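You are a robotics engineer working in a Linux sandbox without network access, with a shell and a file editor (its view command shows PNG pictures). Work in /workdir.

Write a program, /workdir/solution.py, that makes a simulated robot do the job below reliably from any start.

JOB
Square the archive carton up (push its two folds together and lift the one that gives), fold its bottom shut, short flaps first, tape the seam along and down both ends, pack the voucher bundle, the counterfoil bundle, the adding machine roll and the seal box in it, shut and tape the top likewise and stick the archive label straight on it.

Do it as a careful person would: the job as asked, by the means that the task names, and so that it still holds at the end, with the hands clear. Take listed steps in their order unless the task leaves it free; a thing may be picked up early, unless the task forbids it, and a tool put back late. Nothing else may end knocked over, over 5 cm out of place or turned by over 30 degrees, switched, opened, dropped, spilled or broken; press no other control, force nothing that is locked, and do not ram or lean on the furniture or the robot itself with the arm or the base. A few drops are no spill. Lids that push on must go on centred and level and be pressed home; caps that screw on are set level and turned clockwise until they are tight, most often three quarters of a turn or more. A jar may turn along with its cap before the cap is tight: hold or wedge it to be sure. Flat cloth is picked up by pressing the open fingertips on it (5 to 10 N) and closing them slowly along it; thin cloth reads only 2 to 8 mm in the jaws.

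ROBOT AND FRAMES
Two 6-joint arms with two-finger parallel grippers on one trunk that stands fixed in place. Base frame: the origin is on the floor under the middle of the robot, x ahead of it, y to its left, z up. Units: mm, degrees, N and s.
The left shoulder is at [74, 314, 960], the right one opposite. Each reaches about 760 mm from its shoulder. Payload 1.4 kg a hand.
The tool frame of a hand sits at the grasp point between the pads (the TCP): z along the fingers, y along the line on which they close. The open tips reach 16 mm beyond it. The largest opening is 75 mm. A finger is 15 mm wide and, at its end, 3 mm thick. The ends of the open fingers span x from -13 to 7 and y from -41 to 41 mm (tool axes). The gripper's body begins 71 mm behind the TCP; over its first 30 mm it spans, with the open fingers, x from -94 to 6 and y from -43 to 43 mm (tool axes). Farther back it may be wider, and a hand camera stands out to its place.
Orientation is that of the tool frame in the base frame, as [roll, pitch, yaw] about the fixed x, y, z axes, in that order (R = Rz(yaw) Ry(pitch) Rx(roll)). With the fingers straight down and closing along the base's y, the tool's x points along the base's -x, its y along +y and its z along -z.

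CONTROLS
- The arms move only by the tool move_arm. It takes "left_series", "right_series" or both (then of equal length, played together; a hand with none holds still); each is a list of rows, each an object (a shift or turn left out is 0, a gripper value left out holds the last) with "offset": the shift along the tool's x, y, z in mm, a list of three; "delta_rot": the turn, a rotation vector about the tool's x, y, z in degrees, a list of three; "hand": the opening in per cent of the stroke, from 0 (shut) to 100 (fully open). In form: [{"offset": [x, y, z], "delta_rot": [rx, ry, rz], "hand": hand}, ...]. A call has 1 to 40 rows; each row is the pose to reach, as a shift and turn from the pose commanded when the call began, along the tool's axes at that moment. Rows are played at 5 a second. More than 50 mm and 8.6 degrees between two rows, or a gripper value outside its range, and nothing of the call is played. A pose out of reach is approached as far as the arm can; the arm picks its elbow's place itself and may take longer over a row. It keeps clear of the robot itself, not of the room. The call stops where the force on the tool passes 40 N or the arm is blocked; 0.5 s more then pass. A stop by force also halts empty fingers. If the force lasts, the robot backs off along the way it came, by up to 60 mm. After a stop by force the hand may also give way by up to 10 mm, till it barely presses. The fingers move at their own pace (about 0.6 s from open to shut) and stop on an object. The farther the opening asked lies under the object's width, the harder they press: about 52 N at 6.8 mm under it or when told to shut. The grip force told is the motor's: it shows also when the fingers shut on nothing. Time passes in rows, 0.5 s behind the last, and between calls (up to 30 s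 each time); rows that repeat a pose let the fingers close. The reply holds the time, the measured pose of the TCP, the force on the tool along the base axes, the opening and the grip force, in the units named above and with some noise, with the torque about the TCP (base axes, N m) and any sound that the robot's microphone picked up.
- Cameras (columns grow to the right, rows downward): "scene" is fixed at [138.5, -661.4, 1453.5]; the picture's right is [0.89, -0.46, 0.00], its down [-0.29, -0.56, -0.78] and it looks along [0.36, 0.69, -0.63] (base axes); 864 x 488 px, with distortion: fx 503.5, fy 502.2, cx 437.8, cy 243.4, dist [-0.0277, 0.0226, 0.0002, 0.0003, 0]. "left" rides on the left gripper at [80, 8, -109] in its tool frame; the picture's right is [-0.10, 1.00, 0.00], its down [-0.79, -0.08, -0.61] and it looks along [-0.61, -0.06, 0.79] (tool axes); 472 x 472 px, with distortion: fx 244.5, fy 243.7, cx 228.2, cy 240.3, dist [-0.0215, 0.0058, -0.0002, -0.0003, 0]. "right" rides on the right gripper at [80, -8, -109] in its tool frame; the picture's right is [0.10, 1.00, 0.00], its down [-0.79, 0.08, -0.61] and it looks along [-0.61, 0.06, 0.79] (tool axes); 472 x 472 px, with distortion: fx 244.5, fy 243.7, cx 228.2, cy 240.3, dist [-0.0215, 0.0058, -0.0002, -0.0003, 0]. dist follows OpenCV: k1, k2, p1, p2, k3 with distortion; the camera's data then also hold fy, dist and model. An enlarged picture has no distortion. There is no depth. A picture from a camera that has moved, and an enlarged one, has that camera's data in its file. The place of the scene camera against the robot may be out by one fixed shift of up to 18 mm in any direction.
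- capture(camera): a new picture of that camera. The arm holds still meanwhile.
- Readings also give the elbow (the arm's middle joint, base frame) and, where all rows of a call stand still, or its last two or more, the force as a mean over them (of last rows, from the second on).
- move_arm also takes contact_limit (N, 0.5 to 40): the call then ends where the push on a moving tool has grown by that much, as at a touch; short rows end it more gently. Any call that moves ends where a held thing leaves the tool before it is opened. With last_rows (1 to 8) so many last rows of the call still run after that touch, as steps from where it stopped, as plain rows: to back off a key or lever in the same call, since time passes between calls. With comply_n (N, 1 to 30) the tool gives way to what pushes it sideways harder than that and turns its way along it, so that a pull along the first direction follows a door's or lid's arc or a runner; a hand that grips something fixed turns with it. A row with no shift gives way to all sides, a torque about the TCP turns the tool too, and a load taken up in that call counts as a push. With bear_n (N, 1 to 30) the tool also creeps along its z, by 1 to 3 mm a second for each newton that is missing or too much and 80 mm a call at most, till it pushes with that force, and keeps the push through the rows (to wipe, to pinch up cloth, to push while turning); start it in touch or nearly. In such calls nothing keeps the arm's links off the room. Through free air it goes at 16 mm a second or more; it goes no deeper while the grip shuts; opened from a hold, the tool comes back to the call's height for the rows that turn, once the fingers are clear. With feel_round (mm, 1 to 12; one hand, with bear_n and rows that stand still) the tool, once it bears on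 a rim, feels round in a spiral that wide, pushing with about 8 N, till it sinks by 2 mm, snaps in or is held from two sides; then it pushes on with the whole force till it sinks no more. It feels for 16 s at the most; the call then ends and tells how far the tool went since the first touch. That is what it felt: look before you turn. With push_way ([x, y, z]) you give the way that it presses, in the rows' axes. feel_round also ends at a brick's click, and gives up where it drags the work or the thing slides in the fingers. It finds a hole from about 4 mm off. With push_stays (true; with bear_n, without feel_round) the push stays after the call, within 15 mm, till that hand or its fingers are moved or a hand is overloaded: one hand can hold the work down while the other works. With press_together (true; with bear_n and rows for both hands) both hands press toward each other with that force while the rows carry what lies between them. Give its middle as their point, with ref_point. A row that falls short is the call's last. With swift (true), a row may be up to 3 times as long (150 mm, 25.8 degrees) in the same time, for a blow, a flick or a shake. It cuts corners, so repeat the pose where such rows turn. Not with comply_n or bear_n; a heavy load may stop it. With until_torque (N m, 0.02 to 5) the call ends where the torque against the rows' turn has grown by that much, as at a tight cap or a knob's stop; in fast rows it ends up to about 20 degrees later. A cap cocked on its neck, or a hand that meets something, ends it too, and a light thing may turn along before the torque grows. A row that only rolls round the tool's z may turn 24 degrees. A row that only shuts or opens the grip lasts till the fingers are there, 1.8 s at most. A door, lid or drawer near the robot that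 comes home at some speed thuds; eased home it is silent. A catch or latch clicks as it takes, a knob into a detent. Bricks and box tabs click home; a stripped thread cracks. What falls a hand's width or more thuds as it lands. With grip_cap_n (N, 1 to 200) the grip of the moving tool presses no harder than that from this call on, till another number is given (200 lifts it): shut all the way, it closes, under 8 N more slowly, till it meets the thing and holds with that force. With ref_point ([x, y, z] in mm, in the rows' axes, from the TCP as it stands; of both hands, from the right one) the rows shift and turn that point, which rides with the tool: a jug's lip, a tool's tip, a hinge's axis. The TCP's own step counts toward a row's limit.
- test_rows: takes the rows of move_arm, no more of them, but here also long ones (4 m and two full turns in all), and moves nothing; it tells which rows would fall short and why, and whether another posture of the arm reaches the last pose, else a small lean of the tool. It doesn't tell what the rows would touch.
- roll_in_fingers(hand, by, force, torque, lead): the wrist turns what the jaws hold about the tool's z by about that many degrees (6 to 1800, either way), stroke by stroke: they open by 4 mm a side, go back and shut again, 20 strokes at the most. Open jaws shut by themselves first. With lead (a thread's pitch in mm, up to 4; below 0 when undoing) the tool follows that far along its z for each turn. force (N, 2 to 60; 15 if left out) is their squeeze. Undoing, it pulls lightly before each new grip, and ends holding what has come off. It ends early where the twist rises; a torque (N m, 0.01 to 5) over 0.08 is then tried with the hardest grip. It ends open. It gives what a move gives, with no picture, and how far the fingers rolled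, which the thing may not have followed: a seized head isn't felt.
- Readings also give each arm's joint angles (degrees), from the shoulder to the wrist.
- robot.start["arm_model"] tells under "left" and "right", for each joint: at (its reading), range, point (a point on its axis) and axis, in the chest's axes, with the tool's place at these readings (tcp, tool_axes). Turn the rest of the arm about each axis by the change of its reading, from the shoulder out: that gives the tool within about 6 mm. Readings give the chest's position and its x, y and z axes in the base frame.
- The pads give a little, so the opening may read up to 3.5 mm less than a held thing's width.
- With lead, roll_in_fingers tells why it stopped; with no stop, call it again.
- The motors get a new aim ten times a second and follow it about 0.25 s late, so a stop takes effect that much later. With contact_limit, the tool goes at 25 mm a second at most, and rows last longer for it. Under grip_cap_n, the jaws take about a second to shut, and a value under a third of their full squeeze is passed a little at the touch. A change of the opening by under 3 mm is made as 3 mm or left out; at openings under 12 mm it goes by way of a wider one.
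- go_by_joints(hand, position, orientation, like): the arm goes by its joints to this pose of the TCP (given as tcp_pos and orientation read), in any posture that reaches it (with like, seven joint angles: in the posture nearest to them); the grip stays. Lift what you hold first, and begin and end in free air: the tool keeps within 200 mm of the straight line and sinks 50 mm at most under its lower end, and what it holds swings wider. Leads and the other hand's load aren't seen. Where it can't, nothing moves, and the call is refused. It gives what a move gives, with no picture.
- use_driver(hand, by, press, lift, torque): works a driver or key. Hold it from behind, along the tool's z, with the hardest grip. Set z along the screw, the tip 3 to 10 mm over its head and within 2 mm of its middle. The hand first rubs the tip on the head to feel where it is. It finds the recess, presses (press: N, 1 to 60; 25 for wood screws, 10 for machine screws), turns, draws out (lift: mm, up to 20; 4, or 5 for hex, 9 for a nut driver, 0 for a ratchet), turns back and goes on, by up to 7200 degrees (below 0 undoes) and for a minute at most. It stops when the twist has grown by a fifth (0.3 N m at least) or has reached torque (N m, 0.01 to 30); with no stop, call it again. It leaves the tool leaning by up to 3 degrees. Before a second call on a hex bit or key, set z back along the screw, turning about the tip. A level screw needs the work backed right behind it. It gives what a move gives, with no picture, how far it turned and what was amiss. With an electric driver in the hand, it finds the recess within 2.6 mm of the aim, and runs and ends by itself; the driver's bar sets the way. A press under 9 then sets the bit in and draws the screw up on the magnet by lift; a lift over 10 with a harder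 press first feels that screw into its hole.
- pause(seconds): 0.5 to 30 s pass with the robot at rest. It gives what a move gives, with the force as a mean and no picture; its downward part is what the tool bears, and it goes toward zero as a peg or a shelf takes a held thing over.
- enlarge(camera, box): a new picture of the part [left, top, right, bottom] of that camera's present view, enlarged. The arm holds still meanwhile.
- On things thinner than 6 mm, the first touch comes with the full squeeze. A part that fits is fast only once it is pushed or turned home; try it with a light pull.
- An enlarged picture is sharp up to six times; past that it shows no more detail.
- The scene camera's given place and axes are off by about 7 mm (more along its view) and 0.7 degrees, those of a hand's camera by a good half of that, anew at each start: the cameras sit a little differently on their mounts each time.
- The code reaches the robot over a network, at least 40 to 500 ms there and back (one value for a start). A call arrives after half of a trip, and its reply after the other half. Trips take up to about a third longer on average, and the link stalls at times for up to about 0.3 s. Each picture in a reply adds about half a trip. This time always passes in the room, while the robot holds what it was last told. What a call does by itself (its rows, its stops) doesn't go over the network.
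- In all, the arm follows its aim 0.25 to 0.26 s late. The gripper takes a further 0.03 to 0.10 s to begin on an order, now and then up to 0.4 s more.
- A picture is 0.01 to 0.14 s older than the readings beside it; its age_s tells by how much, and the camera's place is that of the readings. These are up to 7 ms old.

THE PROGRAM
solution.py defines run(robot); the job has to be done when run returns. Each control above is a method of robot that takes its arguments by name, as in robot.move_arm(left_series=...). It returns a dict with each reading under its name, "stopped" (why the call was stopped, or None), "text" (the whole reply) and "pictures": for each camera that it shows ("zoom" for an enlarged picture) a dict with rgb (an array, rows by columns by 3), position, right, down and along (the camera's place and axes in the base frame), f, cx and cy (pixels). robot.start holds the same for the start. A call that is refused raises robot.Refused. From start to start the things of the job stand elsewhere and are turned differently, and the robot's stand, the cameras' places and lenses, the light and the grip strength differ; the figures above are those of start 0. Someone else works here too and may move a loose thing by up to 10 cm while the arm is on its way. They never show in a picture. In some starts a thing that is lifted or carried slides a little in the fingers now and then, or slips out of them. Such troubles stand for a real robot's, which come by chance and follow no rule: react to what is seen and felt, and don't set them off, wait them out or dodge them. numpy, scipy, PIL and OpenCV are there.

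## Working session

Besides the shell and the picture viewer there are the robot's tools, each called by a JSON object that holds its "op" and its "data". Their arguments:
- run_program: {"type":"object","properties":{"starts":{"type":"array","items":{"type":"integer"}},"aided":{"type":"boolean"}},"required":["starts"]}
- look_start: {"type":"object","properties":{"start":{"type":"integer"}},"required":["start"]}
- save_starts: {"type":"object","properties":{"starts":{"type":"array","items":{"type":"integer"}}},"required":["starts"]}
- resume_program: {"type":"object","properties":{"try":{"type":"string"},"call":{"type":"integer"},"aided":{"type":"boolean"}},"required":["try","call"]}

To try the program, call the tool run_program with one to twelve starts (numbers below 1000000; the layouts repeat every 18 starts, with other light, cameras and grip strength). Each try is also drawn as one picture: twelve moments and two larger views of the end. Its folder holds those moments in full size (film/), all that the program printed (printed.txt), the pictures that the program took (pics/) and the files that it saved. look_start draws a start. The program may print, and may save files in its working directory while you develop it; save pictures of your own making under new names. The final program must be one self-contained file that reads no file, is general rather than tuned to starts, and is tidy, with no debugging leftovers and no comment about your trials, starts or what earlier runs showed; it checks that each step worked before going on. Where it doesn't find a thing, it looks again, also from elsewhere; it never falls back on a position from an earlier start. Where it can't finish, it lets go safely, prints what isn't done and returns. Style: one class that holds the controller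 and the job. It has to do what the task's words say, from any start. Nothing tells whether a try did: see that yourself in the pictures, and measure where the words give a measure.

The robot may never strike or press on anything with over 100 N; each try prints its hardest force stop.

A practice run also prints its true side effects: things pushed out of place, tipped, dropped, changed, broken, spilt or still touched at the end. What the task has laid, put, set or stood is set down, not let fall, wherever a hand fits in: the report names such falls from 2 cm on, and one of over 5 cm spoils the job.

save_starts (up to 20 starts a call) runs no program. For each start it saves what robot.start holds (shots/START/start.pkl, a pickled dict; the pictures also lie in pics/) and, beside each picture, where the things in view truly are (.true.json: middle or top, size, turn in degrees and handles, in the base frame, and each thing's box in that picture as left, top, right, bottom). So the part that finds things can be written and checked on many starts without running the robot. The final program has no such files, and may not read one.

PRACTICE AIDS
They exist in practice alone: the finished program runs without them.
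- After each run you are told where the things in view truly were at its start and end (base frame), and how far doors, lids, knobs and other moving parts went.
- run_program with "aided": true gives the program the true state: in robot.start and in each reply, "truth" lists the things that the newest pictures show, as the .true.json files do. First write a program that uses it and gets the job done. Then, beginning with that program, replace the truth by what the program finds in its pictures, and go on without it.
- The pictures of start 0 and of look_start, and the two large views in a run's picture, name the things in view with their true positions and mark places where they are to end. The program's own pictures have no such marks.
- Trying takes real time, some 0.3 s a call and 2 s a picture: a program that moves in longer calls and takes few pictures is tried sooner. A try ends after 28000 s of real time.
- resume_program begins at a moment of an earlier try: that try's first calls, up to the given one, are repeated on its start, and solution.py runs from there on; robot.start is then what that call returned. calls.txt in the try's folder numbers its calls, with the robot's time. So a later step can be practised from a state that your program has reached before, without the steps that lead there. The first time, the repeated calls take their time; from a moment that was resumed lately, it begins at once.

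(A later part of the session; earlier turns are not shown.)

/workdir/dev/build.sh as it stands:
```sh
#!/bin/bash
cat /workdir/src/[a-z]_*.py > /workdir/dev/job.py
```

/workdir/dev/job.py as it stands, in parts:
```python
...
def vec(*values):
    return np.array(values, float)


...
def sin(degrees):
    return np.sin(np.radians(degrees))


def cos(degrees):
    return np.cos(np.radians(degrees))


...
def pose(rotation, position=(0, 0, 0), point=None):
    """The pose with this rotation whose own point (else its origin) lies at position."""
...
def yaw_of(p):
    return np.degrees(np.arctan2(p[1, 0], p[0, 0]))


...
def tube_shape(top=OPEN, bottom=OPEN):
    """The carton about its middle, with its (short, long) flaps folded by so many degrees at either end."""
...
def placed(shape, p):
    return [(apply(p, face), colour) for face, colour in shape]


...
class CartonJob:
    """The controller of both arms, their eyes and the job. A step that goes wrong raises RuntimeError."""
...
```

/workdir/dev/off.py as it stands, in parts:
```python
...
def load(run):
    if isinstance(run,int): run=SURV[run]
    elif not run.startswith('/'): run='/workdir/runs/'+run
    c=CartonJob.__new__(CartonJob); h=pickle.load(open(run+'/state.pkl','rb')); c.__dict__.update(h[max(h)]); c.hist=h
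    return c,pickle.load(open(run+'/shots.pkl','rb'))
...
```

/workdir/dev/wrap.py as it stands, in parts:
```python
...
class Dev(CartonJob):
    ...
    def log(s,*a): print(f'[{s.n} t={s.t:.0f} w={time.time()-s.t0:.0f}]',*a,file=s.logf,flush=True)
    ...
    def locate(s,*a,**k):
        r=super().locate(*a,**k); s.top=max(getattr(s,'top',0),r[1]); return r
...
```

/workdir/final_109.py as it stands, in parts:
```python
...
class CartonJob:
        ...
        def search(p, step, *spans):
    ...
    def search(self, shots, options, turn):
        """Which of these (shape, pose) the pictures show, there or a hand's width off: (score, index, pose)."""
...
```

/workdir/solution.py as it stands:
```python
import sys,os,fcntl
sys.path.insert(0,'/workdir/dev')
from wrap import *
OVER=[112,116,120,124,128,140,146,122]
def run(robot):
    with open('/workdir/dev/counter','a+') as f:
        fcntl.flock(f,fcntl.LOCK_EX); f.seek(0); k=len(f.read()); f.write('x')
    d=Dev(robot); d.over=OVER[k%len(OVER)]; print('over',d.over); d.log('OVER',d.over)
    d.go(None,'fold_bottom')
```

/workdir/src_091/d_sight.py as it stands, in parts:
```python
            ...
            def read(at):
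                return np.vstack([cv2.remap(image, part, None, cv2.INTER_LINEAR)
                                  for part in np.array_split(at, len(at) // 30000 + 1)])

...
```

{"op": "run_program", "data": {"starts": [217,199,181,208,212,214,205,200], "aided": true}}

```text
start 217: the program ran to its end; ended at 420 s after 206 calls; force stops 0; side effects: none; picture: runs/117_start217/film.png
truly, at the start (base frame, mm): archive carton middle [472.0, -55.0, 752.0], turned -85.0 degrees; voucher bundle middle [394.0, 182.0, 776.0], turned -87.0 degrees; archive carton inside top [432.0, -59.0, 828.0], turned -85.0 degrees; counterfoil bundle middle [592.0, 191.0, 774.0], turned -87.0 degrees; adding machine roll middle [491.0, 230.0, 781.0], turned -87.0 degrees; seal box middle [495.0, 143.0, 777.0], turned -87.0 degrees; archive label middle [397.0, -451.0, 837.0], turned -86.0 degrees; archive carton front bottom flap middle [388.0, -62.0, 752.0], turned to 0.0 degrees (shut 90.0, open 0.0); archive carton back bottom flap middle [400.0, -212.0, 761.0], turned to 0.0 degrees (shut 90.0, open 0.0); archive carton left bottom flap middle [389.0, -27.0, 758.0], turned to 0.0 degrees (shut 90.0, open 0.0); archive carton left wall middle [469.0, -20.0, 758.0], turned to 2.0 degrees (shut 90.0, open 0.0); archive carton back wall middle [484.0, -205.0, 761.0], turned to 178.0 degrees (shut 90.0, open 0.0); archive carton front top flap middle [555.0, -49.0, 752.0], turned to 0.0 degrees (shut 90.0, open 0.0); archive carton left top flap middle [548.0, -14.0, 758.0], turned to 0.0 degrees (shut 90.0, open 0.0); archive carton back top flap middle [567.0, -198.0, 761.0], turned to 0.0 degrees (shut 90.0, open 0.0); stationery drawer middle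 [464.0, -100.0, 637.0], slid to 0.0 (shut 0.0, open 270.0)
truly, at the end (base frame, mm): archive carton middle [513.0, -207.0, 871.0], turned 24.0 degrees; voucher bundle middle [394.0, 182.0, 776.0], turned -87.0 degrees; archive carton inside top [482.0, -136.0, 911.0], turned 24.0 degrees; counterfoil bundle middle [592.0, 191.0, 774.0], turned -87.0 degrees; adding machine roll middle [491.0, 230.0, 781.0], turned -87.0 degrees; seal box middle [495.0, 143.0, 777.0], turned -87.0 degrees; archive label middle [397.0, -451.0, 837.0], turned -86.0 degrees; archive carton back bottom flap middle [571.0, -65.0, 955.0], turned to -1.3 degrees (shut 90.0, open 0.0); archive carton front bottom flap middle [513.0, -207.0, 955.0], turned to 0.4 degrees (shut 90.0, open 0.0); archive carton right bottom flap middle [644.0, -93.0, 951.0], turned to 1.4 degrees (shut 90.0, open 0.0); archive carton back wall middle [571.0, -66.0, 871.0], turned to 137.1 degrees (shut 90.0, open 0.0); archive carton left bottom flap middle [440.0, -180.0, 951.0], turned to 0.8 degrees (shut 90.0, open 0.0); archive carton left wall middle [439.0, -179.0, 871.0], turned to 42.9 degrees (shut 90.0, open 0.0); archive carton back top flap middle [571.0, -66.0, 788.0], turned to 0.5 degrees (shut 90.0, open 0.0); label feeder middle [423.0, -450.0, 799.0], turned -86.0 degrees; archive carton front top flap middle [513.0, -207.0, 788.0], turned to -0.3 degrees (shut 90.0, open 0.0)
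truly, parts that move: archive carton front bottom flap turns from 90 (shut) to 0 (open) degrees: 0 at the start, -6.2 to 1.4 on the way, 0.4 at the end; archive carton back bottom flap turns from 90 (shut) to 0 (open) degrees: 0 at the start, -6.7 to 5.9 on the way, -1.3 at the end; archive carton left bottom flap turns from 90 (shut) to 0 (open) degrees: 0 at the start, -0.9 to 4.2 on the way, 0.8 at the end; archive carton left wall turns from 90 (shut) to 0 (open) degrees: 2 at the start, 2 to 135 on the way, 42.9 at the end; archive carton back wall turns from 90 (shut) to 0 (open) degrees: 178 at the start, 45 to 178 on the way, 137.1 at the end; archive carton front top flap turns from 90 (shut) to 0 (open) degrees: 0 at the start, -9.9 to 2.3 on the way, -0.3 at the end; archive carton left top flap turns from 90 (shut) to 0 (open) degrees: 0 at the start, -1.3 to 2.6 on the way, -1.2 at the end; archive carton back top flap turns from 90 (shut) to 0 (open) degrees: 0 at the start, -2 to 0.5 on the way, 0.5 at the end
over 116
Trouble: a long flap does not give
Trouble: a long flap does not give
Trouble: the right hand cannot reach [ 561. -235.  982.]
Trouble: stopped in row 4 (left hand): the arm was blocked (hand on the other arm); the commanded pose is now the measured one
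FAIL in fold_bottom RuntimeError('the flaps do not stay down')

start 199: the program ran to its end; ended at 457 s after 209 calls; force stops 0; side effects: none; picture: runs/117_start199/film.png
truly, at the start (base frame, mm): archive carton middle [472.0, -55.0, 752.0], turned -85.0 degrees; voucher bundle middle [394.0, 182.0, 776.0], turned -87.0 degrees; archive carton inside top [432.0, -59.0, 828.0], turned -85.0 degrees; counterfoil bundle middle [592.0, 191.0, 774.0], turned -87.0 degrees; adding machine roll middle [491.0, 230.0, 781.0], turned -87.0 degrees; seal box middle [495.0, 143.0, 777.0], turned -87.0 degrees; archive label middle [397.0, -451.0, 837.0], turned -86.0 degrees; archive carton back bottom flap middle [400.0, -212.0, 761.0], turned to 0.0 degrees (shut 90.0, open 0.0); archive carton front bottom flap middle [388.0, -62.0, 752.0], turned to 0.0 degrees (shut 90.0, open 0.0); archive carton left bottom flap middle [389.0, -27.0, 758.0], turned to 0.0 degrees (shut 90.0, open 0.0); archive carton back wall middle [484.0, -205.0, 761.0], turned to 178.0 degrees (shut 90.0, open 0.0); archive carton left wall middle [469.0, -20.0, 758.0], turned to 2.0 degrees (shut 90.0, open 0.0); archive carton back top flap middle [567.0, -198.0, 761.0], turned to 0.0 degrees (shut 90.0, open 0.0); label feeder middle [423.0, -450.0, 799.0], turned -86.0 degrees; archive carton front top flap middle [555.0, -49.0, 752.0], turned to 0.0 degrees (shut 90.0, open 0.0); archive carton left top flap middle [548.0, -14.0, 758.0], turned to 0.0 degrees (shut 90.0, open 0.0)
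truly, at the end (base frame, mm): archive carton middle [466.0, -86.0, 871.0], turned -81.0 degrees; voucher bundle middle [394.0, 182.0, 776.0], turned -87.0 degrees; counterfoil bundle middle [592.0, 191.0, 774.0], turned -87.0 degrees; adding machine roll middle [491.0, 230.0, 781.0], turned -87.0 degrees; seal box middle [495.0, 143.0, 777.0], turned -87.0 degrees; archive label middle [397.0, -451.0, 837.0], turned -86.0 degrees; label feeder middle [423.0, -450.0, 799.0], turned -86.0 degrees; tape board middle [484.0, -516.0, 764.0], turned -86.0 degrees; archive carton right wall middle [559.0, -188.0, 871.0], turned to 87.4 degrees (shut 90.0, open 0.0); archive carton right bottom flap middle [555.0, -150.0, 911.0], turned to 92.6 degrees (shut 90.0, open 0.0); goods board middle [496.0, 187.0, 764.0], turned -87.0 degrees; red tape gun middle [548.0, -513.0, 791.0], turned -86.0 degrees; archive carton right top flap middle [559.0, -188.0, 791.0], turned to -0.4 degrees (shut 90.0, open 0.0); archive carton front bottom flap middle [495.0, -82.0, 941.0], turned to 51.4 degrees (shut 90.0, open 0.0); archive carton front top flap middle [466.0, -86.0, 788.0], turned to 0.6 degrees (shut 90.0, open 0.0); archive carton back bottom flap middle [589.0, -74.0, 940.0], turned to 52.0 degrees (shut 90.0, open 0.0)
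truly, parts that move: archive carton back bottom flap turns from 90 (shut) to 0 (open) degrees: 0 at the start, -9.9 to 90.4 on the way, 52 at the end; archive carton front bottom flap turns from 90 (shut) to 0 (open) degrees: 0 at the start, -34.1 to 90.4 on the way, 51.4 at the end; archive carton left bottom flap turns from 90 (shut) to 0 (open) degrees: 0 at the start, 0 to 161.6 on the way, 95.5 at the end; archive carton back wall turns from 90 (shut) to 0 (open) degrees: 178 at the start, 56.8 to 178 on the way, 92.6 at the end; archive carton left wall turns from 90 (shut) to 0 (open) degrees: 2 at the start, 2 to 123.2 on the way, 87.4 at the end; archive carton back top flap turns from 90 (shut) to 0 (open) degrees: 0 at the start, 0 to 8.8 on the way, 6.9 at the end; archive carton front top flap turns from 90 (shut) to 0 (open) degrees: 0 at the start, -13.8 to 7.4 on the way, 0.6 at the end; archive carton left top flap turns from 90 (shut) to 0 (open) degrees: 0 at the start, -1.4 to 1.4 on the way, -0.2 at the end
over 120
Trouble: a long flap does not give
Trouble: a long flap does not give
Trouble: a long flap does not give

start 181: the program ran to its end; ended at 249 s after 111 calls; force stops 0; side effects: none; picture: runs/117_start181/film.png
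truly, at the start (base frame, mm): archive carton middle [472.0, -55.0, 752.0], turned -85.0 degrees; voucher bundle middle [394.0, 182.0, 776.0], turned -87.0 degrees; archive carton inside top [432.0, -59.0, 828.0], turned -85.0 degrees; counterfoil bundle middle [592.0, 191.0, 774.0], turned -87.0 degrees; adding machine roll middle [491.0, 230.0, 781.0], turned -87.0 degrees; seal box middle [495.0, 143.0, 777.0], turned -87.0 degrees; archive label middle [397.0, -451.0, 837.0], turned -86.0 degrees; archive carton front bottom flap middle [388.0, -62.0, 752.0], turned to 0.0 degrees (shut 90.0, open 0.0); archive carton back bottom flap middle [400.0, -212.0, 761.0], turned to 0.0 degrees (shut 90.0, open 0.0); archive carton left bottom flap middle [389.0, -27.0, 758.0], turned to 0.0 degrees (shut 90.0, open 0.0); archive carton right bottom flap middle [407.0, -246.0, 754.0], turned to -0.0 degrees (shut 90.0, open 0.0); archive carton left wall middle [469.0, -20.0, 758.0], turned to 2.0 degrees (shut 90.0, open 0.0); archive carton back wall middle [484.0, -205.0, 761.0], turned to 178.0 degrees (shut 90.0, open 0.0); archive carton right wall middle [486.0, -240.0, 754.0], turned to 2.0 degrees (shut 90.0, open 0.0); archive carton front top flap middle [555.0, -49.0, 752.0], turned to 0.0 degrees (shut 90.0, open 0.0); archive carton left top flap middle [548.0, -14.0, 758.0], turned to 0.0 degrees (shut 90.0, open 0.0)
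truly, at the end (base frame, mm): archive carton middle [429.0, -28.0, 752.0], turned -5.0 degrees; voucher bundle middle [393.0, 186.0, 776.0], turned -89.0 degrees; archive carton inside top [426.0, -67.0, 828.0], turned -5.0 degrees; counterfoil bundle middle [591.0, 192.0, 774.0], turned -89.0 degrees; adding machine roll middle [491.0, 233.0, 781.0], turned -89.0 degrees; seal box middle [493.0, 149.0, 777.0], turned -94.0 degrees; archive label middle [397.0, -451.0, 837.0], turned -86.0 degrees; label feeder middle [423.0, -450.0, 799.0], turned -86.0 degrees; tape board middle [484.0, -516.0, 764.0], turned -86.0 degrees; red tape gun middle [548.0, -513.0, 791.0], turned -86.0 degrees; goods board middle [495.0, 189.0, 764.0], turned -89.0 degrees; archive carton left bottom flap middle [375.0, -103.0, 796.0], turned to -0.1 degrees (shut 90.0, open 0.0); archive carton front bottom flap middle [422.0, -111.0, 752.0], turned to 0.9 degrees (shut 90.0, open 0.0); archive carton back bottom flap middle [548.0, -122.0, 837.0], turned to -0.8 degrees (shut 90.0, open 0.0); archive carton left top flap middle [388.0, 56.0, 796.0], turned to -0.5 degrees (shut 90.0, open 0.0); archive carton left wall middle [381.0, -24.0, 796.0], turned to 32.8 degrees (shut 90.0, open 0.0)
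truly, parts that move: archive carton front bottom flap turns from 90 (shut) to 0 (open) degrees: 0 at the start, -0.5 to 1.1 on the way, 0.9 at the end; archive carton back bottom flap turns from 90 (shut) to 0 (open) degrees: 0 at the start, -7.1 to 9.3 on the way, -0.8 at the end; archive carton left bottom flap turns from 90 (shut) to 0 (open) degrees: 0 at the start, -0.2 to 2.5 on the way, -0.1 at the end; archive carton right bottom flap turns from 90 (shut) to 0 (open) degrees: -0 at the start, -0 to 2.3 on the way, -0 at the end; archive carton left wall turns from 90 (shut) to 0 (open) degrees: 2 at the start, 2 to 125.1 on the way, 32.8 at the end; archive carton back wall turns from 90 (shut) to 0 (open) degrees: 178 at the start, 54.9 to 178 on the way, 147.2 at the end; archive carton right wall turns from 90 (shut) to 0 (open) degrees: 2 at the start, 2 to 125.1 on the way, 32.8 at the end; archive carton front top flap turns from 90 (shut) to 0 (open) degrees: 0 at the start, -1 to 1.3 on the way, 1 at the end
over 122

start 208: the program ran to its end; ended at 234 s after 111 calls; force stops 0; side effects: none; picture: runs/117_start208/film.png
truly, at the start (base frame, mm): archive carton middle [453.0, 31.0, 752.0], turned -98.0 degrees; voucher bundle middle [382.0, 305.0, 776.0], turned -89.0 degrees; archive carton inside top [413.0, 37.0, 828.0], turned -98.0 degrees; counterfoil bundle middle [580.0, 308.0, 774.0], turned -89.0 degrees; adding machine roll middle [480.0, 350.0, 781.0], turned -89.0 degrees; seal box middle [482.0, 262.0, 777.0], turned -89.0 degrees; archive label middle [394.0, -400.0, 837.0], turned -90.0 degrees; archive carton back bottom flap middle [348.0, -105.0, 761.0], turned to 0.0 degrees (shut 90.0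, open 0.0); archive carton right bottom flap middle [346.0, -141.0, 754.0], turned to -0.0 degrees (shut 90.0, open 0.0); archive carton front bottom flap middle [370.0, 43.0, 752.0], turned to 0.0 degrees (shut 90.0, open 0.0); archive carton left bottom flap middle [379.0, 77.0, 758.0], turned to 0.0 degrees (shut 90.0, open 0.0); archive carton back wall middle [431.0, -117.0, 761.0], turned to 178.0 degrees (shut 90.0, open 0.0); archive carton right wall middle [425.0, -152.0, 754.0], turned to 2.0 degrees (shut 90.0, open 0.0); archive carton left wall middle [458.0, 66.0, 758.0], turned to 2.0 degrees (shut 90.0, open 0.0); archive carton back top flap middle [514.0, -130.0, 761.0], turned to 0.0 degrees (shut 90.0, open 0.0); archive carton right top flap middle [505.0, -164.0, 754.0], turned to -0.0 degrees (shut 90.0, open 0.0)
truly, at the end (base frame, mm): archive carton middle [374.0, -35.0, 871.0], turned -91.0 degrees; voucher bundle middle [382.0, 305.0, 776.0], turned -89.0 degrees; counterfoil bundle middle [580.0, 308.0, 774.0], turned -89.0 degrees; adding machine roll middle [480.0, 350.0, 781.0], turned -89.0 degrees; archive label middle [394.0, -400.0, 837.0], turned -90.0 degrees; label feeder middle [420.0, -400.0, 799.0], turned -90.0 degrees; goods board middle [484.0, 306.0, 764.0], turned -89.0 degrees; tape board middle [477.0, -470.0, 764.0], turned -90.0 degrees; archive carton right wall middle [450.0, -146.0, 871.0], turned to 91.0 degrees (shut 90.0, open 0.0); red tape gun middle [541.0, -471.0, 791.0], turned -90.0 degrees; archive carton right bottom flap middle [449.0, -108.0, 912.0], turned to 91.5 degrees (shut 90.0, open 0.0); archive carton right top flap middle [450.0, -146.0, 792.0], turned to -0.0 degrees (shut 90.0, open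 0.0); archive carton left wall middle [452.0, 78.0, 871.0], turned to 91.0 degrees (shut 90.0, open 0.0); archive carton front bottom flap middle [404.0, -35.0, 941.0], turned to 51.3 degrees (shut 90.0, open 0.0); archive carton left top flap middle [452.0, 78.0, 792.0], turned to -0.0 degrees (shut 90.0, open 0.0); archive carton left bottom flap middle [452.0, 40.0, 913.0], turned to 90.7 degrees (shut 90.0, open 0.0)
truly, parts that move: archive carton back bottom flap turns from 90 (shut) to 0 (open) degrees: 0 at the start, -7.5 to 90.3 on the way, 51.4 at the end; archive carton right bottom flap turns from 90 (shut) to 0 (open) degrees: -0 at the start, -0 to 162 on the way, 91.5 at the end; archive carton front bottom flap turns from 90 (shut) to 0 (open) degrees: 0 at the start, 0 to 90.4 on the way, 51.3 at the end; archive carton left bottom flap turns from 90 (shut) to 0 (open) degrees: 0 at the start, 0 to 160.7 on the way, 90.7 at the end; archive carton back wall turns from 90 (shut) to 0 (open) degrees: 178 at the start, 45 to 178 on the way, 89 at the end; archive carton right wall turns from 90 (shut) to 0 (open) degrees: 2 at the start, 2 to 135 on the way, 91 at the end; archive carton left wall turns from 90 (shut) to 0 (open) degrees: 2 at the start, 2 to 135 on the way, 91 at the end; archive carton back top flap turns from 90 (shut) to 0 (open) degrees: 0 at the start, 0 to 1.3 on the way, 1.1 at the end
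over 140

start 212: the program ran to its end; ended at 566 s after 323 calls; force stops 0; side effects: goods board was pushed out of place; picture: runs/117_start212/film.png
truly, at the start (base frame, mm): archive carton middle [392.0, -55.0, 752.0], turned -88.0 degrees; voucher bundle middle [399.0, 183.0, 776.0], turned -90.0 degrees; archive carton inside top [352.0, -56.0, 828.0], turned -88.0 degrees; counterfoil bundle middle [597.0, 183.0, 774.0], turned -90.0 degrees; adding machine roll middle [497.0, 227.0, 781.0], turned -90.0 degrees; seal box middle [498.0, 139.0, 777.0], turned -90.0 degrees; archive label middle [346.0, -442.0, 837.0], turned -90.0 degrees; archive carton back bottom flap middle [314.0, -208.0, 761.0], turned to 0.0 degrees (shut 90.0, open 0.0); archive carton front bottom flap middle [308.0, -58.0, 752.0], turned to 0.0 degrees (shut 90.0, open 0.0); archive carton left bottom flap middle [310.0, -23.0, 758.0], turned to 0.0 degrees (shut 90.0, open 0.0); archive carton back wall middle [398.0, -204.0, 761.0], turned to 178.0 degrees (shut 90.0, open 0.0); archive carton right bottom flap middle [320.0, -243.0, 754.0], turned to -0.0 degrees (shut 90.0, open 0.0); archive carton left wall middle [390.0, -20.0, 758.0], turned to 2.0 degrees (shut 90.0, open 0.0); archive carton right wall middle [400.0, -240.0, 754.0], turned to 2.0 degrees (shut 90.0, open 0.0); archive carton back top flap middle [482.0, -201.0, 761.0], turned to 0.0 degrees (shut 90.0, open 0.0); archive carton front top flap middle [475.0, -51.0, 752.0], turned to 0.0 degrees (shut 90.0, open 0.0)
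truly, at the end (base frame, mm): archive carton middle [391.0, -35.0, 871.0], turned -11.0 degrees; archive carton inside top [406.0, 41.0, 911.0], turned -11.0 degrees; archive label middle [346.0, -442.0, 837.0], turned -90.0 degrees; archive carton back bottom flap middle [514.0, 52.0, 955.0], turned to 5.7 degrees (shut 90.0, open 0.0); archive carton left bottom flap middle [343.0, 34.0, 951.0], turned to -2.2 degrees (shut 90.0, open 0.0); archive carton right bottom flap middle [563.0, -13.0, 951.0], turned to -1.8 degrees (shut 90.0, open 0.0); archive carton front bottom flap middle [392.0, -31.0, 955.0], turned to 6.3 degrees (shut 90.0, open 0.0); archive carton back wall middle [515.0, 55.0, 871.0], turned to 134.0 degrees (shut 90.0, open 0.0); archive carton left wall middle [344.0, 33.0, 871.0], turned to 46.0 degrees (shut 90.0, open 0.0); archive carton right wall middle [562.0, -12.0, 871.0], turned to 46.0 degrees (shut 90.0, open 0.0); archive carton back top flap middle [515.0, 55.0, 788.0], turned to 0.5 degrees (shut 90.0, open 0.0); archive carton left top flap middle [343.0, 34.0, 792.0], turned to -1.3 degrees (shut 90.0, open 0.0); archive carton right top flap middle [562.0, -12.0, 792.0], turned to -0.3 degrees (shut 90.0, open 0.0); goods board middle [499.0, 267.0, 764.0], turned -93.0 degrees; archive carton front top flap middle [391.0, -34.0, 788.0], turned to 0.4 degrees (shut 90.0, open 0.0); carton leaflet middle [723.0, -194.0, 883.0], turned -94.0 degrees
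truly, parts that move: archive carton back bottom flap turns from 90 (shut) to 0 (open) degrees: 0 at the start, -7.9 to 17.8 on the way, 5.7 at the end; archive carton front bottom flap turns from 90 (shut) to 0 (open) degrees: 0 at the start, -1.4 to 17.6 on the way, 6.3 at the end; archive carton left bottom flap turns from 90 (shut) to 0 (open) degrees: 0 at the start, -9.5 to 3.1 on the way, -2.2 at the end; archive carton back wall turns from 90 (shut) to 0 (open) degrees: 178 at the start, 50.7 to 178 on the way, 134 at the end; archive carton right bottom flap turns from 90 (shut) to 0 (open) degrees: -0 at the start, -10.4 to 3.1 on the way, -1.8 at the end; archive carton left wall turns from 90 (shut) to 0 (open) degrees: 2 at the start, 2 to 125.5 on the way, 46 at the end; archive carton right wall turns from 90 (shut) to 0 (open) degrees: 2 at the start, 2 to 129.3 on the way, 46 at the end; archive carton back top flap turns from 90 (shut) to 0 (open) degrees: 0 at the start, -1.8 to 3.4 on the way, 0.5 at the end
over 112
Trouble: stopped in row 4 (right hand): the arm was blocked (hand on something outside); the commanded pose is now the measured one
Trouble: a long flap does not give
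Trouble: a long flap does not give
Trouble: the right hand cannot reach [ 649. -137.  982.]
FAIL in fold_bottom RuntimeError('the flaps do not stay down')

start 214: the program ran to its end; ended at 224 s after 101 calls; force stops 0; side effects: none; picture: runs/117_start214/film.png
truly, at the start (base frame, mm): archive carton middle [480.0, -10.0, 752.0], turned -90.0 degrees; voucher bundle middle [394.0, 282.0, 776.0], turned -99.0 degrees; archive carton inside top [440.0, -10.0, 828.0], turned -90.0 degrees; counterfoil bundle middle [590.0, 251.0, 774.0], turned -99.0 degrees; adding machine roll middle [499.0, 310.0, 781.0], turned -99.0 degrees; seal box middle [485.0, 223.0, 777.0], turned -99.0 degrees; archive label middle [413.0, -400.0, 837.0], turned -90.0 degrees; archive carton back bottom flap middle [396.0, -160.0, 761.0], turned to 0.0 degrees (shut 90.0, open 0.0); archive carton front bottom flap middle [396.0, -10.0, 752.0], turned to 0.0 degrees (shut 90.0, open 0.0); archive carton left bottom flap middle [400.0, 25.0, 758.0], turned to 0.0 degrees (shut 90.0, open 0.0); archive carton back wall middle [480.0, -160.0, 761.0], turned to 178.0 degrees (shut 90.0, open 0.0); archive carton left wall middle [480.0, 25.0, 758.0], turned to 2.0 degrees (shut 90.0, open 0.0); archive carton back top flap middle [564.0, -160.0, 761.0], turned to 0.0 degrees (shut 90.0, open 0.0); archive carton front top flap middle [564.0, -10.0, 752.0], turned to 0.0 degrees (shut 90.0, open 0.0); archive carton left top flap middle [560.0, 25.0, 758.0], turned to 0.0 degrees (shut 90.0, open 0.0); label feeder middle [439.0, -400.0, 799.0], turned -90.0 degrees
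truly, at the end (base frame, mm): archive carton middle [365.0, -34.0, 871.0], turned -90.0 degrees; voucher bundle middle [394.0, 282.0, 776.0], turned -99.0 degrees; counterfoil bundle middle [590.0, 251.0, 774.0], turned -99.0 degrees; adding machine roll middle [499.0, 310.0, 781.0], turned -99.0 degrees; seal box middle [485.0, 223.0, 777.0], turned -99.0 degrees; archive label middle [413.0, -400.0, 837.0], turned -90.0 degrees; label feeder middle [439.0, -400.0, 799.0], turned -90.0 degrees; archive carton right wall middle [442.0, -146.0, 871.0], turned to 90.4 degrees (shut 90.0, open 0.0); tape board middle [495.0, -470.0, 764.0], turned -90.0 degrees; goods board middle [495.0, 266.0, 764.0], turned -99.0 degrees; archive carton right bottom flap middle [442.0, -108.0, 913.0], turned to 90.7 degrees (shut 90.0, open 0.0); red tape gun middle [559.0, -472.0, 791.0], turned -90.0 degrees; archive carton right top flap middle [442.0, -146.0, 792.0], turned to -0.0 degrees (shut 90.0, open 0.0); archive carton left wall middle [443.0, 78.0, 871.0], turned to 90.4 degrees (shut 90.0, open 0.0); archive carton front bottom flap middle [395.0, -35.0, 941.0], turned to 51.2 degrees (shut 90.0, open 0.0); archive carton left top flap middle [443.0, 78.0, 792.0], turned to -0.0 degrees (shut 90.0, open 0.0)
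truly, parts that move: archive carton back bottom flap turns from 90 (shut) to 0 (open) degrees: 0 at the start, -6.7 to 90.4 on the way, 51.3 at the end; archive carton front bottom flap turns from 90 (shut) to 0 (open) degrees: 0 at the start, 0 to 90.3 on the way, 51.2 at the end; archive carton left bottom flap turns from 90 (shut) to 0 (open) degrees: 0 at the start, 0 to 162.4 on the way, 91.7 at the end; archive carton back wall turns from 90 (shut) to 0 (open) degrees: 178 at the start, 45 to 178 on the way, 89.6 at the end; archive carton left wall turns from 90 (shut) to 0 (open) degrees: 2 at the start, 2 to 135 on the way, 90.4 at the end; archive carton back top flap turns from 90 (shut) to 0 (open) degrees: 0 at the start, 0 to 1.3 on the way, 1.1 at the end; archive carton front top flap turns from 90 (shut) to 0 (open) degrees: 0 at the start, 0 to 1.2 on the way, 0.5 at the end; archive carton left top flap turns from 90 (shut) to 0 (open) degrees: 0 at the start, 0 to 0 on the way, -0 at the end
over 146

start 205: the program ran to its end; ended at 219 s after 111 calls; force stops 0; side effects: none; picture: runs/117_start205/film.png
truly, at the start (base frame, mm): archive carton middle [431.0, 0.0, 752.0], turned -85.0 degrees; voucher bundle middle [438.0, 308.0, 776.0], turned -100.0 degrees; archive carton inside top [392.0, -4.0, 828.0], turned -85.0 degrees; counterfoil bundle middle [633.0, 274.0, 774.0], turned -100.0 degrees; adding machine roll middle [544.0, 335.0, 781.0], turned -100.0 degrees; seal box middle [528.0, 248.0, 777.0], turned -100.0 degrees; archive label middle [405.0, -364.0, 837.0], turned -88.0 degrees; archive carton front bottom flap middle [348.0, -8.0, 752.0], turned to 0.0 degrees (shut 90.0, open 0.0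); archive carton back bottom flap middle [362.0, -157.0, 761.0], turned to 0.0 degrees (shut 90.0, open 0.0); archive carton left bottom flap middle [348.0, 27.0, 758.0], turned to 0.0 degrees (shut 90.0, open 0.0); archive carton right bottom flap middle [369.0, -192.0, 754.0], turned to -0.0 degrees (shut 90.0, open 0.0); archive carton back wall middle [445.0, -150.0, 761.0], turned to 178.0 degrees (shut 90.0, open 0.0); archive carton left wall middle [428.0, 35.0, 758.0], turned to 2.0 degrees (shut 90.0, open 0.0); goods board middle [539.0, 291.0, 764.0], turned -100.0 degrees; archive carton front top flap middle [515.0, 8.0, 752.0], turned to 0.0 degrees (shut 90.0, open 0.0); archive carton left top flap middle [507.0, 42.0, 758.0], turned to 0.0 degrees (shut 90.0, open 0.0)
truly, at the end (base frame, mm): archive carton middle [380.0, -21.0, 871.0], turned -90.0 degrees; voucher bundle middle [438.0, 308.0, 776.0], turned -100.0 degrees; counterfoil bundle middle [633.0, 274.0, 774.0], turned -100.0 degrees; adding machine roll middle [544.0, 335.0, 781.0], turned -100.0 degrees; seal box middle [528.0, 248.0, 777.0], turned -100.0 degrees; archive label middle [405.0, -364.0, 837.0], turned -88.0 degrees; label feeder middle [431.0, -363.0, 799.0], turned -88.0 degrees; tape board middle [489.0, -432.0, 764.0], turned -88.0 degrees; archive carton right wall middle [456.0, -137.0, 871.0], turned to 87.4 degrees (shut 90.0, open 0.0); red tape gun middle [553.0, -431.0, 791.0], turned -88.0 degrees; goods board middle [539.0, 291.0, 764.0], turned -100.0 degrees; archive carton right bottom flap middle [458.0, -99.0, 913.0], turned to 90.3 degrees (shut 90.0, open 0.0); archive carton right top flap middle [456.0, -137.0, 792.0], turned to -0.0 degrees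 (shut 90.0, open 0.0); archive carton left wall middle [457.0, 87.0, 871.0], turned to 87.4 degrees (shut 90.0, open 0.0); archive carton left bottom flap middle [455.0, 49.0, 912.0], turned to 91.6 degrees (shut 90.0, open 0.0); archive carton left top flap middle [457.0, 87.0, 792.0], turned to -0.0 degrees (shut 90.0, open 0.0)
truly, parts that move: archive carton front bottom flap turns from 90 (shut) to 0 (open) degrees: 0 at the start, 0 to 90.3 on the way, 51 at the end; archive carton back bottom flap turns from 90 (shut) to 0 (open) degrees: 0 at the start, -7.1 to 90.3 on the way, 51.3 at the end; archive carton left bottom flap turns from 90 (shut) to 0 (open) degrees: 0 at the start, 0 to 162.7 on the way, 91.6 at the end; archive carton right bottom flap turns from 90 (shut) to 0 (open) degrees: -0 at the start, -0 to 160.6 on the way, 90.3 at the end; archive carton back wall turns from 90 (shut) to 0 (open) degrees: 178 at the start, 48.7 to 178 on the way, 92.6 at the end; archive carton left wall turns from 90 (shut) to 0 (open) degrees: 2 at the start, 2 to 131.3 on the way, 87.4 at the end; archive carton front top flap turns from 90 (shut) to 0 (open) degrees: 0 at the start, 0 to 1.9 on the way, 0.7 at the end; archive carton left top flap turns from 90 (shut) to 0 (open) degrees: 0 at the start, 0 to 0 on the way, -0 at the end
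over 124

start 200: the program ran to its end; ended at 220 s after 113 calls; force stops 0; side effects: none; picture: runs/117_start200/film.png
truly, at the start (base frame, mm): archive carton middle [495.0, 0.0, 752.0], turned -84.0 degrees; voucher bundle middle [424.0, 219.0, 776.0], turned -88.0 degrees; archive carton inside top [456.0, -4.0, 828.0], turned -84.0 degrees; counterfoil bundle middle [622.0, 227.0, 774.0], turned -88.0 degrees; adding machine roll middle [522.0, 267.0, 781.0], turned -88.0 degrees; seal box middle [525.0, 179.0, 777.0], turned -88.0 degrees; archive label middle [443.0, -396.0, 837.0], turned -90.0 degrees; archive carton back bottom flap middle [427.0, -158.0, 761.0], turned to 0.0 degrees (shut 90.0, open 0.0); archive carton front bottom flap middle [412.0, -8.0, 752.0], turned to 0.0 degrees (shut 90.0, open 0.0); archive carton left bottom flap middle [412.0, 27.0, 758.0], turned to 0.0 degrees (shut 90.0, open 0.0); archive carton back wall middle [510.0, -149.0, 761.0], turned to 178.0 degrees (shut 90.0, open 0.0); archive carton left wall middle [492.0, 35.0, 758.0], turned to 2.0 degrees (shut 90.0, open 0.0); archive carton back top flap middle [594.0, -141.0, 761.0], turned to 0.0 degrees (shut 90.0, open 0.0); archive carton front top flap middle [579.0, 8.0, 752.0], turned to 0.0 degrees (shut 90.0, open 0.0); archive carton left top flap middle [571.0, 43.0, 758.0], turned to 0.0 degrees (shut 90.0, open 0.0); label feeder middle [469.0, -396.0, 799.0], turned -90.0 degrees
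truly, at the end (base frame, mm): archive carton middle [391.0, -38.0, 871.0], turned -91.0 degrees; voucher bundle middle [424.0, 219.0, 776.0], turned -88.0 degrees; counterfoil bundle middle [622.0, 227.0, 774.0], turned -88.0 degrees; adding machine roll middle [522.0, 267.0, 781.0], turned -88.0 degrees; seal box middle [525.0, 178.0, 777.0], turned -88.0 degrees; archive label middle [443.0, -396.0, 837.0], turned -90.0 degrees; label feeder middle [469.0, -396.0, 799.0], turned -90.0 degrees; archive carton right wall middle [466.0, -152.0, 871.0], turned to 89.4 degrees (shut 90.0, open 0.0); tape board middle [524.0, -466.0, 764.0], turned -90.0 degrees; archive carton right bottom flap middle [467.0, -114.0, 912.0], turned to 92.2 degrees (shut 90.0, open 0.0); archive carton right top flap middle [466.0, -152.0, 792.0], turned to -0.0 degrees (shut 90.0, open 0.0); goods board middle [526.0, 223.0, 764.0], turned -88.0 degrees; red tape gun middle [589.0, -467.0, 791.0], turned -90.0 degrees; archive carton left wall middle [469.0, 72.0, 871.0], turned to 89.4 degrees (shut 90.0, open 0.0); archive carton front bottom flap middle [420.0, -39.0, 941.0], turned to 51.1 degrees (shut 90.0, open 0.0); archive carton left top flap middle [469.0, 72.0, 792.0], turned to -0.0 degrees (shut 90.0, open 0.0)
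truly, parts that move: archive carton back bottom flap turns from 90 (shut) to 0 (open) degrees: 0 at the start, -6.4 to 90.5 on the way, 51.1 at the end; archive carton front bottom flap turns from 90 (shut) to 0 (open) degrees: 0 at the start, 0 to 90.5 on the way, 51.1 at the end; archive carton left bottom flap turns from 90 (shut) to 0 (open) degrees: 0 at the start, 0 to 164.8 on the way, 92.6 at the end; archive carton back wall turns from 90 (shut) to 0 (open) degrees: 178 at the start, 45 to 178 on the way, 90.6 at the end; archive carton left wall turns from 90 (shut) to 0 (open) degrees: 2 at the start, 2 to 135 on the way, 89.4 at the end; archive carton back top flap turns from 90 (shut) to 0 (open) degrees: 0 at the start, 0 to 2.5 on the way, 2.1 at the end; archive carton front top flap turns from 90 (shut) to 0 (open) degrees: 0 at the start, -0.8 to 1.2 on the way, 0.5 at the end; archive carton left top flap turns from 90 (shut) to 0 (open) degrees: 0 at the start, 0 to 0 on the way, -0 at the end
over 128
```

```bash
cd /workdir && cp final_109.py solution.py
for k in 217 199 181 212 205 200 208 214; do echo == $k $(grep OVER runs/117_start$k/log.txt); python - $k <<'E'
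import re,sys
L=open(f'/workdir/runs/117_start{sys.argv[1]}/log.txt').read().split('\n')
out=[];last=''
for i,l in enumerate(L):
    if 'MARK' in l: out.append('|'+l.split('MARK')[1].strip()[:6])
    if 'FOUND carton' in l:
        w=re.search(r'(leftW|rightW)=(\d+)( |$)',L[i+1]); e=re.search(r'err (\[.*?\]) (\S+)',l); s=re.search(r'score (\S+) (\d)',L[i-1])
        out.append(f"{l[1:].split()[0]}:W{w.group(2) if w else '?'} s{s.group(1)}/{s.group(2)} e{''.join(str(round(float(v)))+',' for v in e.group(1)[1:-1].split())}{e.group(2)}")
print(' '.join(out[3:13]))
E
done; for k in 208 214 200; do grep -A1 "push_folds" runs/117_start$k/log.txt | tail -8 | cut -c1-200 | grep -v "^--" | sed 's/backB.*leftT=[-0-9?]* //' ; done
```

```text
== 217 [0 t=0 w=0] OVER 116
34:W2 s0.62/0 e-11,2,-0.3 46:W2 s0.62/0 e-10,4,-0.1 71:W60 s0.35/1 e62,-79,0.9 96:W84 s0.49/0 e-12,-12,-0.5 |stand_ 107:W80 s0.40/0 e-6,-29,5.1 |fold_b 121:W36 s0.36/0 e35,40,-42.8 138:W44 s0.41/2 e48,36,-39.4 152:W36 s0.35/0 e104,-4,20.5
== 199 [0 t=0 w=0] OVER 120
34:W2 s0.49/0 e-12,0,-0.3 46:W2 s0.47/0 e-11,2,0.0 75:W73 s0.32/0 e-13,-37,0.4 |stand_ 86:W71 s0.35/0 e-7,-56,5.1 |fold_b 100:W72 s0.32/0 e1,-42,2.1 117:W73 s0.39/2 e-2,-40,-0.2 131:W73 s0.32/0 e-18,-31,-11.1 149:W85 s0.37/2 e-4,-8,1.5
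== 181 [0 t=0 w=0] OVER 122
34:W2 s0.61/0 e-11,1,-0.8 46:W2 s0.60/0 e-10,5,-6.0 71:W75 s0.41/0 e-10,-40,-0.5 |stand_ 82:W75 s0.35/0 e20,-18,-14.9 |fold_b 96:W32 s0.34/0 e65,-8,4.5 110:W32 s0.33/0 e52,-11,5.7 |END
== 212 [0 t=0 w=0] OVER 112
34:W2 s0.62/0 e-5,2,0.1 46:W2 s0.62/0 e-6,1,-0.6 71:W49 s0.35/1 e-8,82,17.1 83:W7 s0.49/0 e2,-2,2.0 95:W7 s0.49/0 e1,-2,1.5 120:W7 s0.47/1 e2,17,1.4 132:W7 s0.51/0 e1,2,1.1 144:W7 s0.50/0 e1,2,1.1 169:W76 s0.47/0 e-8,-32,-0.3 |stand_
== 205 [0 t=0 w=0] OVER 124
34:W2 s0.55/0 e-20,5,0.3 46:W2 s0.53/0 e-22,3,-4.5 71:W84 s0.45/0 e-21,-10,1.1 |stand_ 82:W88 s0.41/0 e-16,2,0.0 |fold_b 96:W87 s0.43/0 e-16,2,0.0 110:W87 s0.42/0 e-15,2,-0.2 |END
== 200 [0 t=0 w=0] OVER 128
34:W2 s0.60/0 e-4,1,-0.2 46:W2 s0.61/0 e-4,3,-0.1 71:W90 s0.51/0 e-1,3,-0.8 |stand_ 82:W89 s0.38/0 e-1,-5,0.1 |fold_b 96:W89 s0.48/0 e0,1,0.3 112:W89 s0.43/0 e1,1,-0.2 |END
== 208 [0 t=0 w=0] OVER 140
34:W2 s0.57/0 e-16,4,-0.1 46:W2 s0.54/0 e-12,4,1.2 71:W91 s0.56/0 e-12,6,-0.3 |stand_ 82:W91 s0.42/0 e-10,7,0.2 |fold_b 96:W91 s0.42/0 e-9,6,1.4 110:W91 s0.45/0 e-10,7,0.9 |END
== 214 [0 t=0 w=0] OVER 146
34:W2 s0.57/0 e-8,1,-0.2 59:W91 s0.51/0 e-4,5,1.0 |stand_ 70:W90 s0.42/0 e-3,-2,-0.5 |fold_b 84:W90 s0.46/0 e-2,1,0.0 100:W90 s0.42/0 e0,-2,0.2 |END
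[63 t=132 w=408] push_folds:1095 r p[476. -86. 908.] lag[-4. -2. -2.] F[ 3. -0. 12.] o0 d68
[63 t=132 w=408]     carton [487.0, 9.0, 752.0] -92.0 0 43 leftW=95 rightB=0 rightT=0 rightW=95
[64 t=134 w=410] push_folds:1095 r p[467. -39. 881.] lag[6. 0. 6.] F[ 0. -1.  3.] o0 d30
[64 t=134 w=410]     carton [487.0, 9.0, 752.0] -92.0 0 43 leftW=123 rightB=0 rightT=0 rightW=123
[65 t=136 w=413] push_folds:1095 r p[461. -14. 850.] lag[13. 17. -0.] F[ 0. -0.  9.] o0 d30
[65 t=136 w=413]     carton [487.0, 9.0, 752.0] -92.0 0 43 leftW=135 rightB=0 rightT=0 rightW=135
[67 t=146 w=425] push_folds:1098 r p[ 471. -144.  937.] lag[ 1. -1.  1.] F[1. 1. 0.] o0 d2
[67 t=146 w=425]     carton [487.0, 9.0, 752.0] -92.0 0 43 leftW=91 rightB=0 rightT=0 rightW=91
[51 t=112 w=389] push_folds:1095 r p[ 479. -120.  914.] lag[-5.  9. -8.] F[ 1. -1. 12.] o0 d69
[51 t=112 w=389]     carton [479.0, -9.0, 752.0] -91.0 0 51 leftW=91 rightB=0? rightT=0 rightW=2?
[52 t=114 w=391] push_folds:1095 r p[463. -63. 866.] lag[11.  9. 16.] F[1. 0. 1.] o0 d17
[52 t=114 w=391]     carton [476.0, -10.0, 752.0] -91.0 0 52 leftW=128 rightB=0? rightT=0 rightW=2?
[53 t=116 w=395] push_folds:1095 r p[470. -32. 846.] lag[  5.  22. -10.] F[ 0. -2. 10.] o0 d42
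[53 t=116 w=395]     carton [489.0, 14.0, 752.0] -91.0 0 53 leftW=135 rightB=0? rightT=0 rightW=2?
[55 t=126 w=406] push_folds:1098 r p[ 474. -168.  937.] lag[ 0. -0.  2.] F[2. 1. 1.] o0 d2
[55 t=126 w=406]     carton [490.0, 14.0, 752.0] -91.0 0 55 leftW=91 rightB=0? rightT=0 rightW=2?
[63 t=119 w=404] push_folds:1095 r p[ 496. -114.  915.] lag[-6.  6. -8.] F[ 0. -1. 12.] o0 d71
[63 t=119 w=404]     carton [490.0, -9.0, 752.0] -90.0 0 63 leftW=94 rightB=0? rightT=0 rightW=94
[64 t=120 w=405] push_folds:1095 r p[497. -76. 906.] lag[ -7.   3. -11.] F[3. 3. 8.] o0 d49
[64 t=120 w=405]     carton [490.0, -9.0, 752.0] -90.0 0 64 leftW=110 rightB=0? rightT=0 rightW=110
[65 t=122 w=407] push_folds:1095 r p[479. -57. 854.] lag[11. 17. 19.] F[-3. -2.  1.] o0 d10
[65 t=122 w=407]     carton [486.0, -13.0, 752.0] -91.0 0 65 leftW=135 rightB=0? rightT=0 rightW=135
[67 t=131 w=418] push_folds:1098 r p[ 492. -165.  938.] lag[-1.  1.  1.] F[1. 1. 1.] o0 d2
[67 t=131 w=418]     carton [486.0, -13.0, 752.0] -91.0 0 67 leftW=90 rightB=0? rightT=0 rightW=90
```

```bash
cd /workdir && bash dev/build.sh && cat > dev/tskew.py <<'E'
import sys,pickle,glob,time
sys.path.insert(0,'/workdir/dev')
from wrap import *
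from multiprocessing import Pool
def skewed(shape,a): return placed(shape,pose(vec((cos(a),0,0),(sin(a),1,0),(0,0,1))))
def one(run):
    try:
        st=pickle.load(open(f'/workdir/runs/{run}/state.pkl','rb')); shots=pickle.load(open(f'/workdir/runs/{run}/shots.pkl','rb')); finds=pickle.load(open(f'/workdir/runs/{run}/finds.pkl','rb'))
    except Exception as e: return run+' -'
    n=[int(l[1:].split()[0]) for l in open(f'/workdir/runs/{run}/log.txt') if 'MARK fold_bottom' in l]
    if not n: return run+' -'
    n=n[0]; j=CartonJob.__new__(CartonJob); j.__dict__.update(st[n])
    f=[f for f in finds if f[0]==n][-1]; ss=[s for s in shots if s.n in f[1]]
    T=st[n]['truth']; W=[T[k]['now'] for k in('left wall','right wall') if k in T and T[k]['n']>=n-2]
    t=time.process_time(); p=j.places['carton']
    res={s:j.locate(ss,skewed(tube_shape(),s),p,18,8) for s in range(-20,21,4)}
    b=max(res,key=lambda s:res[s][1]); q=res[b][0]
    return f"{run} true {90-W[0] if W else 99:5.1f} est {b:3d} sc {res[b][1]:.2f} sq {res[0][1]:.2f} dyaw {yaw_of(q)-yaw_of(p):5.1f} dxy {(q-p)[:2,3].round()} yawerr {(yaw_of(q)-T['archive carton']['yaw']+45)%90-45:.1f} {time.process_time()-t:.0f}s"
runs=[r.split('/')[-1] for a in sys.argv[1:] for r in sorted(glob.glob(f'/workdir/runs/{a}_start*'))]
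with Pool(4) as P:
    for l in P.imap(one,runs): print(l,flush=True)
E
nproc; timeout 560 python dev/tskew.py 117 097 099
```

```text
2
117_start181 true  14.7 est   0 sc 0.36 sq 0.36 dyaw  -1.2 dxy [ 2. -0.] yawerr -16.1 4s
117_start199 true  18.6 est -20 sc 0.37 sq 0.35 dyaw  -4.6 dxy [-3. 23.] yawerr 0.5 5s
117_start200 true   0.5 est  -4 sc 0.38 sq 0.38 dyaw  -0.2 dxy [-0.  5.] yawerr -0.2 5s
117_start205 true   1.9 est   0 sc 0.41 sq 0.41 dyaw   0.0 dxy [0. 0.] yawerr 0.0 5s
117_start208 true  -1.8 est   4 sc 0.43 sq 0.42 dyaw   0.2 dxy [ 1. -0.] yawerr 0.5 5s
117_start212 true  18.3 est -20 sc 0.47 sq 0.37 dyaw  -5.0 dxy [-5.  5.] yawerr -0.4 5s
117_start214 true  -0.9 est   0 sc 0.42 sq 0.42 dyaw   0.0 dxy [0. 0.] yawerr -0.5 5s
117_start217 true  10.0 est -12 sc 0.49 sq 0.40 dyaw  -5.4 dxy [-1. 16.] yawerr -0.3 5s
097_start132 true  -1.0 est   4 sc 0.45 sq 0.45 dyaw   0.9 dxy [ 0. -4.] yawerr 0.7 5s
097_start162 true  -1.5 est   0 sc 0.47 sq 0.47 dyaw   0.0 dxy [-0. -0.] yawerr -0.7 5s
097_start163 true   3.6 est  -4 sc 0.41 sq 0.40 dyaw  -0.0 dxy [-0. -3.] yawerr 0.2 5s
097_start165 true  -3.3 est   4 sc 0.43 sq 0.42 dyaw  -0.7 dxy [-0. -1.] yawerr 0.6 5s
097_start167 true   1.3 est   0 sc 0.44 sq 0.44 dyaw   0.0 dxy [0. 0.] yawerr 0.0 5s
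097_start169 true   0.0 est   0 sc 0.37 sq 0.37 dyaw   0.0 dxy [0. 0.] yawerr 0.0 5s
097_start170 true   4.3 est  -4 sc 0.43 sq 0.42 dyaw   0.0 dxy [-0.  2.] yawerr 0.0 5s
097_start171 true  -0.5 est   0 sc 0.40 sq 0.40 dyaw   0.0 dxy [0. 0.] yawerr -0.5 5s
097_start172 true  -0.1 est  -4 sc 0.45 sq 0.44 dyaw   0.9 dxy [1. 1.] yawerr -0.1 5s
097_start173 true  -0.1 est   0 sc 0.41 sq 0.41 dyaw   0.0 dxy [0. 0.] yawerr -0.5 5s
097_start174 true  -0.4 est   0 sc 0.35 sq 0.35 dyaw   0.0 dxy [0. 0.] yawerr 0.9 5s
097_start175 true   4.8 est  -4 sc 0.41 sq 0.38 dyaw   0.5 dxy [-0.  2.] yawerr -0.5 5s
099_start177 true  -0.3 est   0 sc 0.42 sq 0.42 dyaw   0.0 dxy [0. 0.] yawerr 0.2 5s
099_start179 true   1.9 est   0 sc 0.40 sq 0.40 dyaw   0.0 dxy [0. 0.] yawerr 0.0 5s
099_start180 true   0.4 est  -4 sc 0.43 sq 0.43 dyaw   0.5 dxy [0. 2.] yawerr -0.5 5s
099_start185 true   1.6 est   0 sc 0.40 sq 0.40 dyaw   0.0 dxy [0. 0.] yawerr -1.0 5s
099_start188 true   6.0 est  -4 sc 0.42 sq 0.40 dyaw  -0.7 dxy [1. 2.] yawerr 0.0 4s
099_start189 true  -1.1 est   0 sc 0.42 sq 0.42 dyaw   0.0 dxy [0. 0.] yawerr -1.9 4s
099_start190 true  -1.9 est   4 sc 0.44 sq 0.43 dyaw  -0.7 dxy [-0.  2.] yawerr -0.4 5s
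099_start191 true  -1.6 est   0 sc 0.45 sq 0.45 dyaw   0.0 dxy [0. 0.] yawerr -0.7 4s
099_start192 true  -4.0 est   4 sc 0.44 sq 0.43 dyaw   0.0 dxy [-1.  1.] yawerr -0.5 5s
099_start193 true   3.5 est  -4 sc 0.46 sq 0.43 dyaw   0.0 dxy [1. 3.] yawerr 0.7 5s
099_start194 true   5.7 est  -4 sc 0.46 sq 0.40 dyaw   0.2 dxy [-0. -3.] yawerr 0.2 5s
099_start195 true  -0.1 est   0 sc 0.47 sq 0.47 dyaw   0.0 dxy [0. 0.] yawerr 0.9 5s
```

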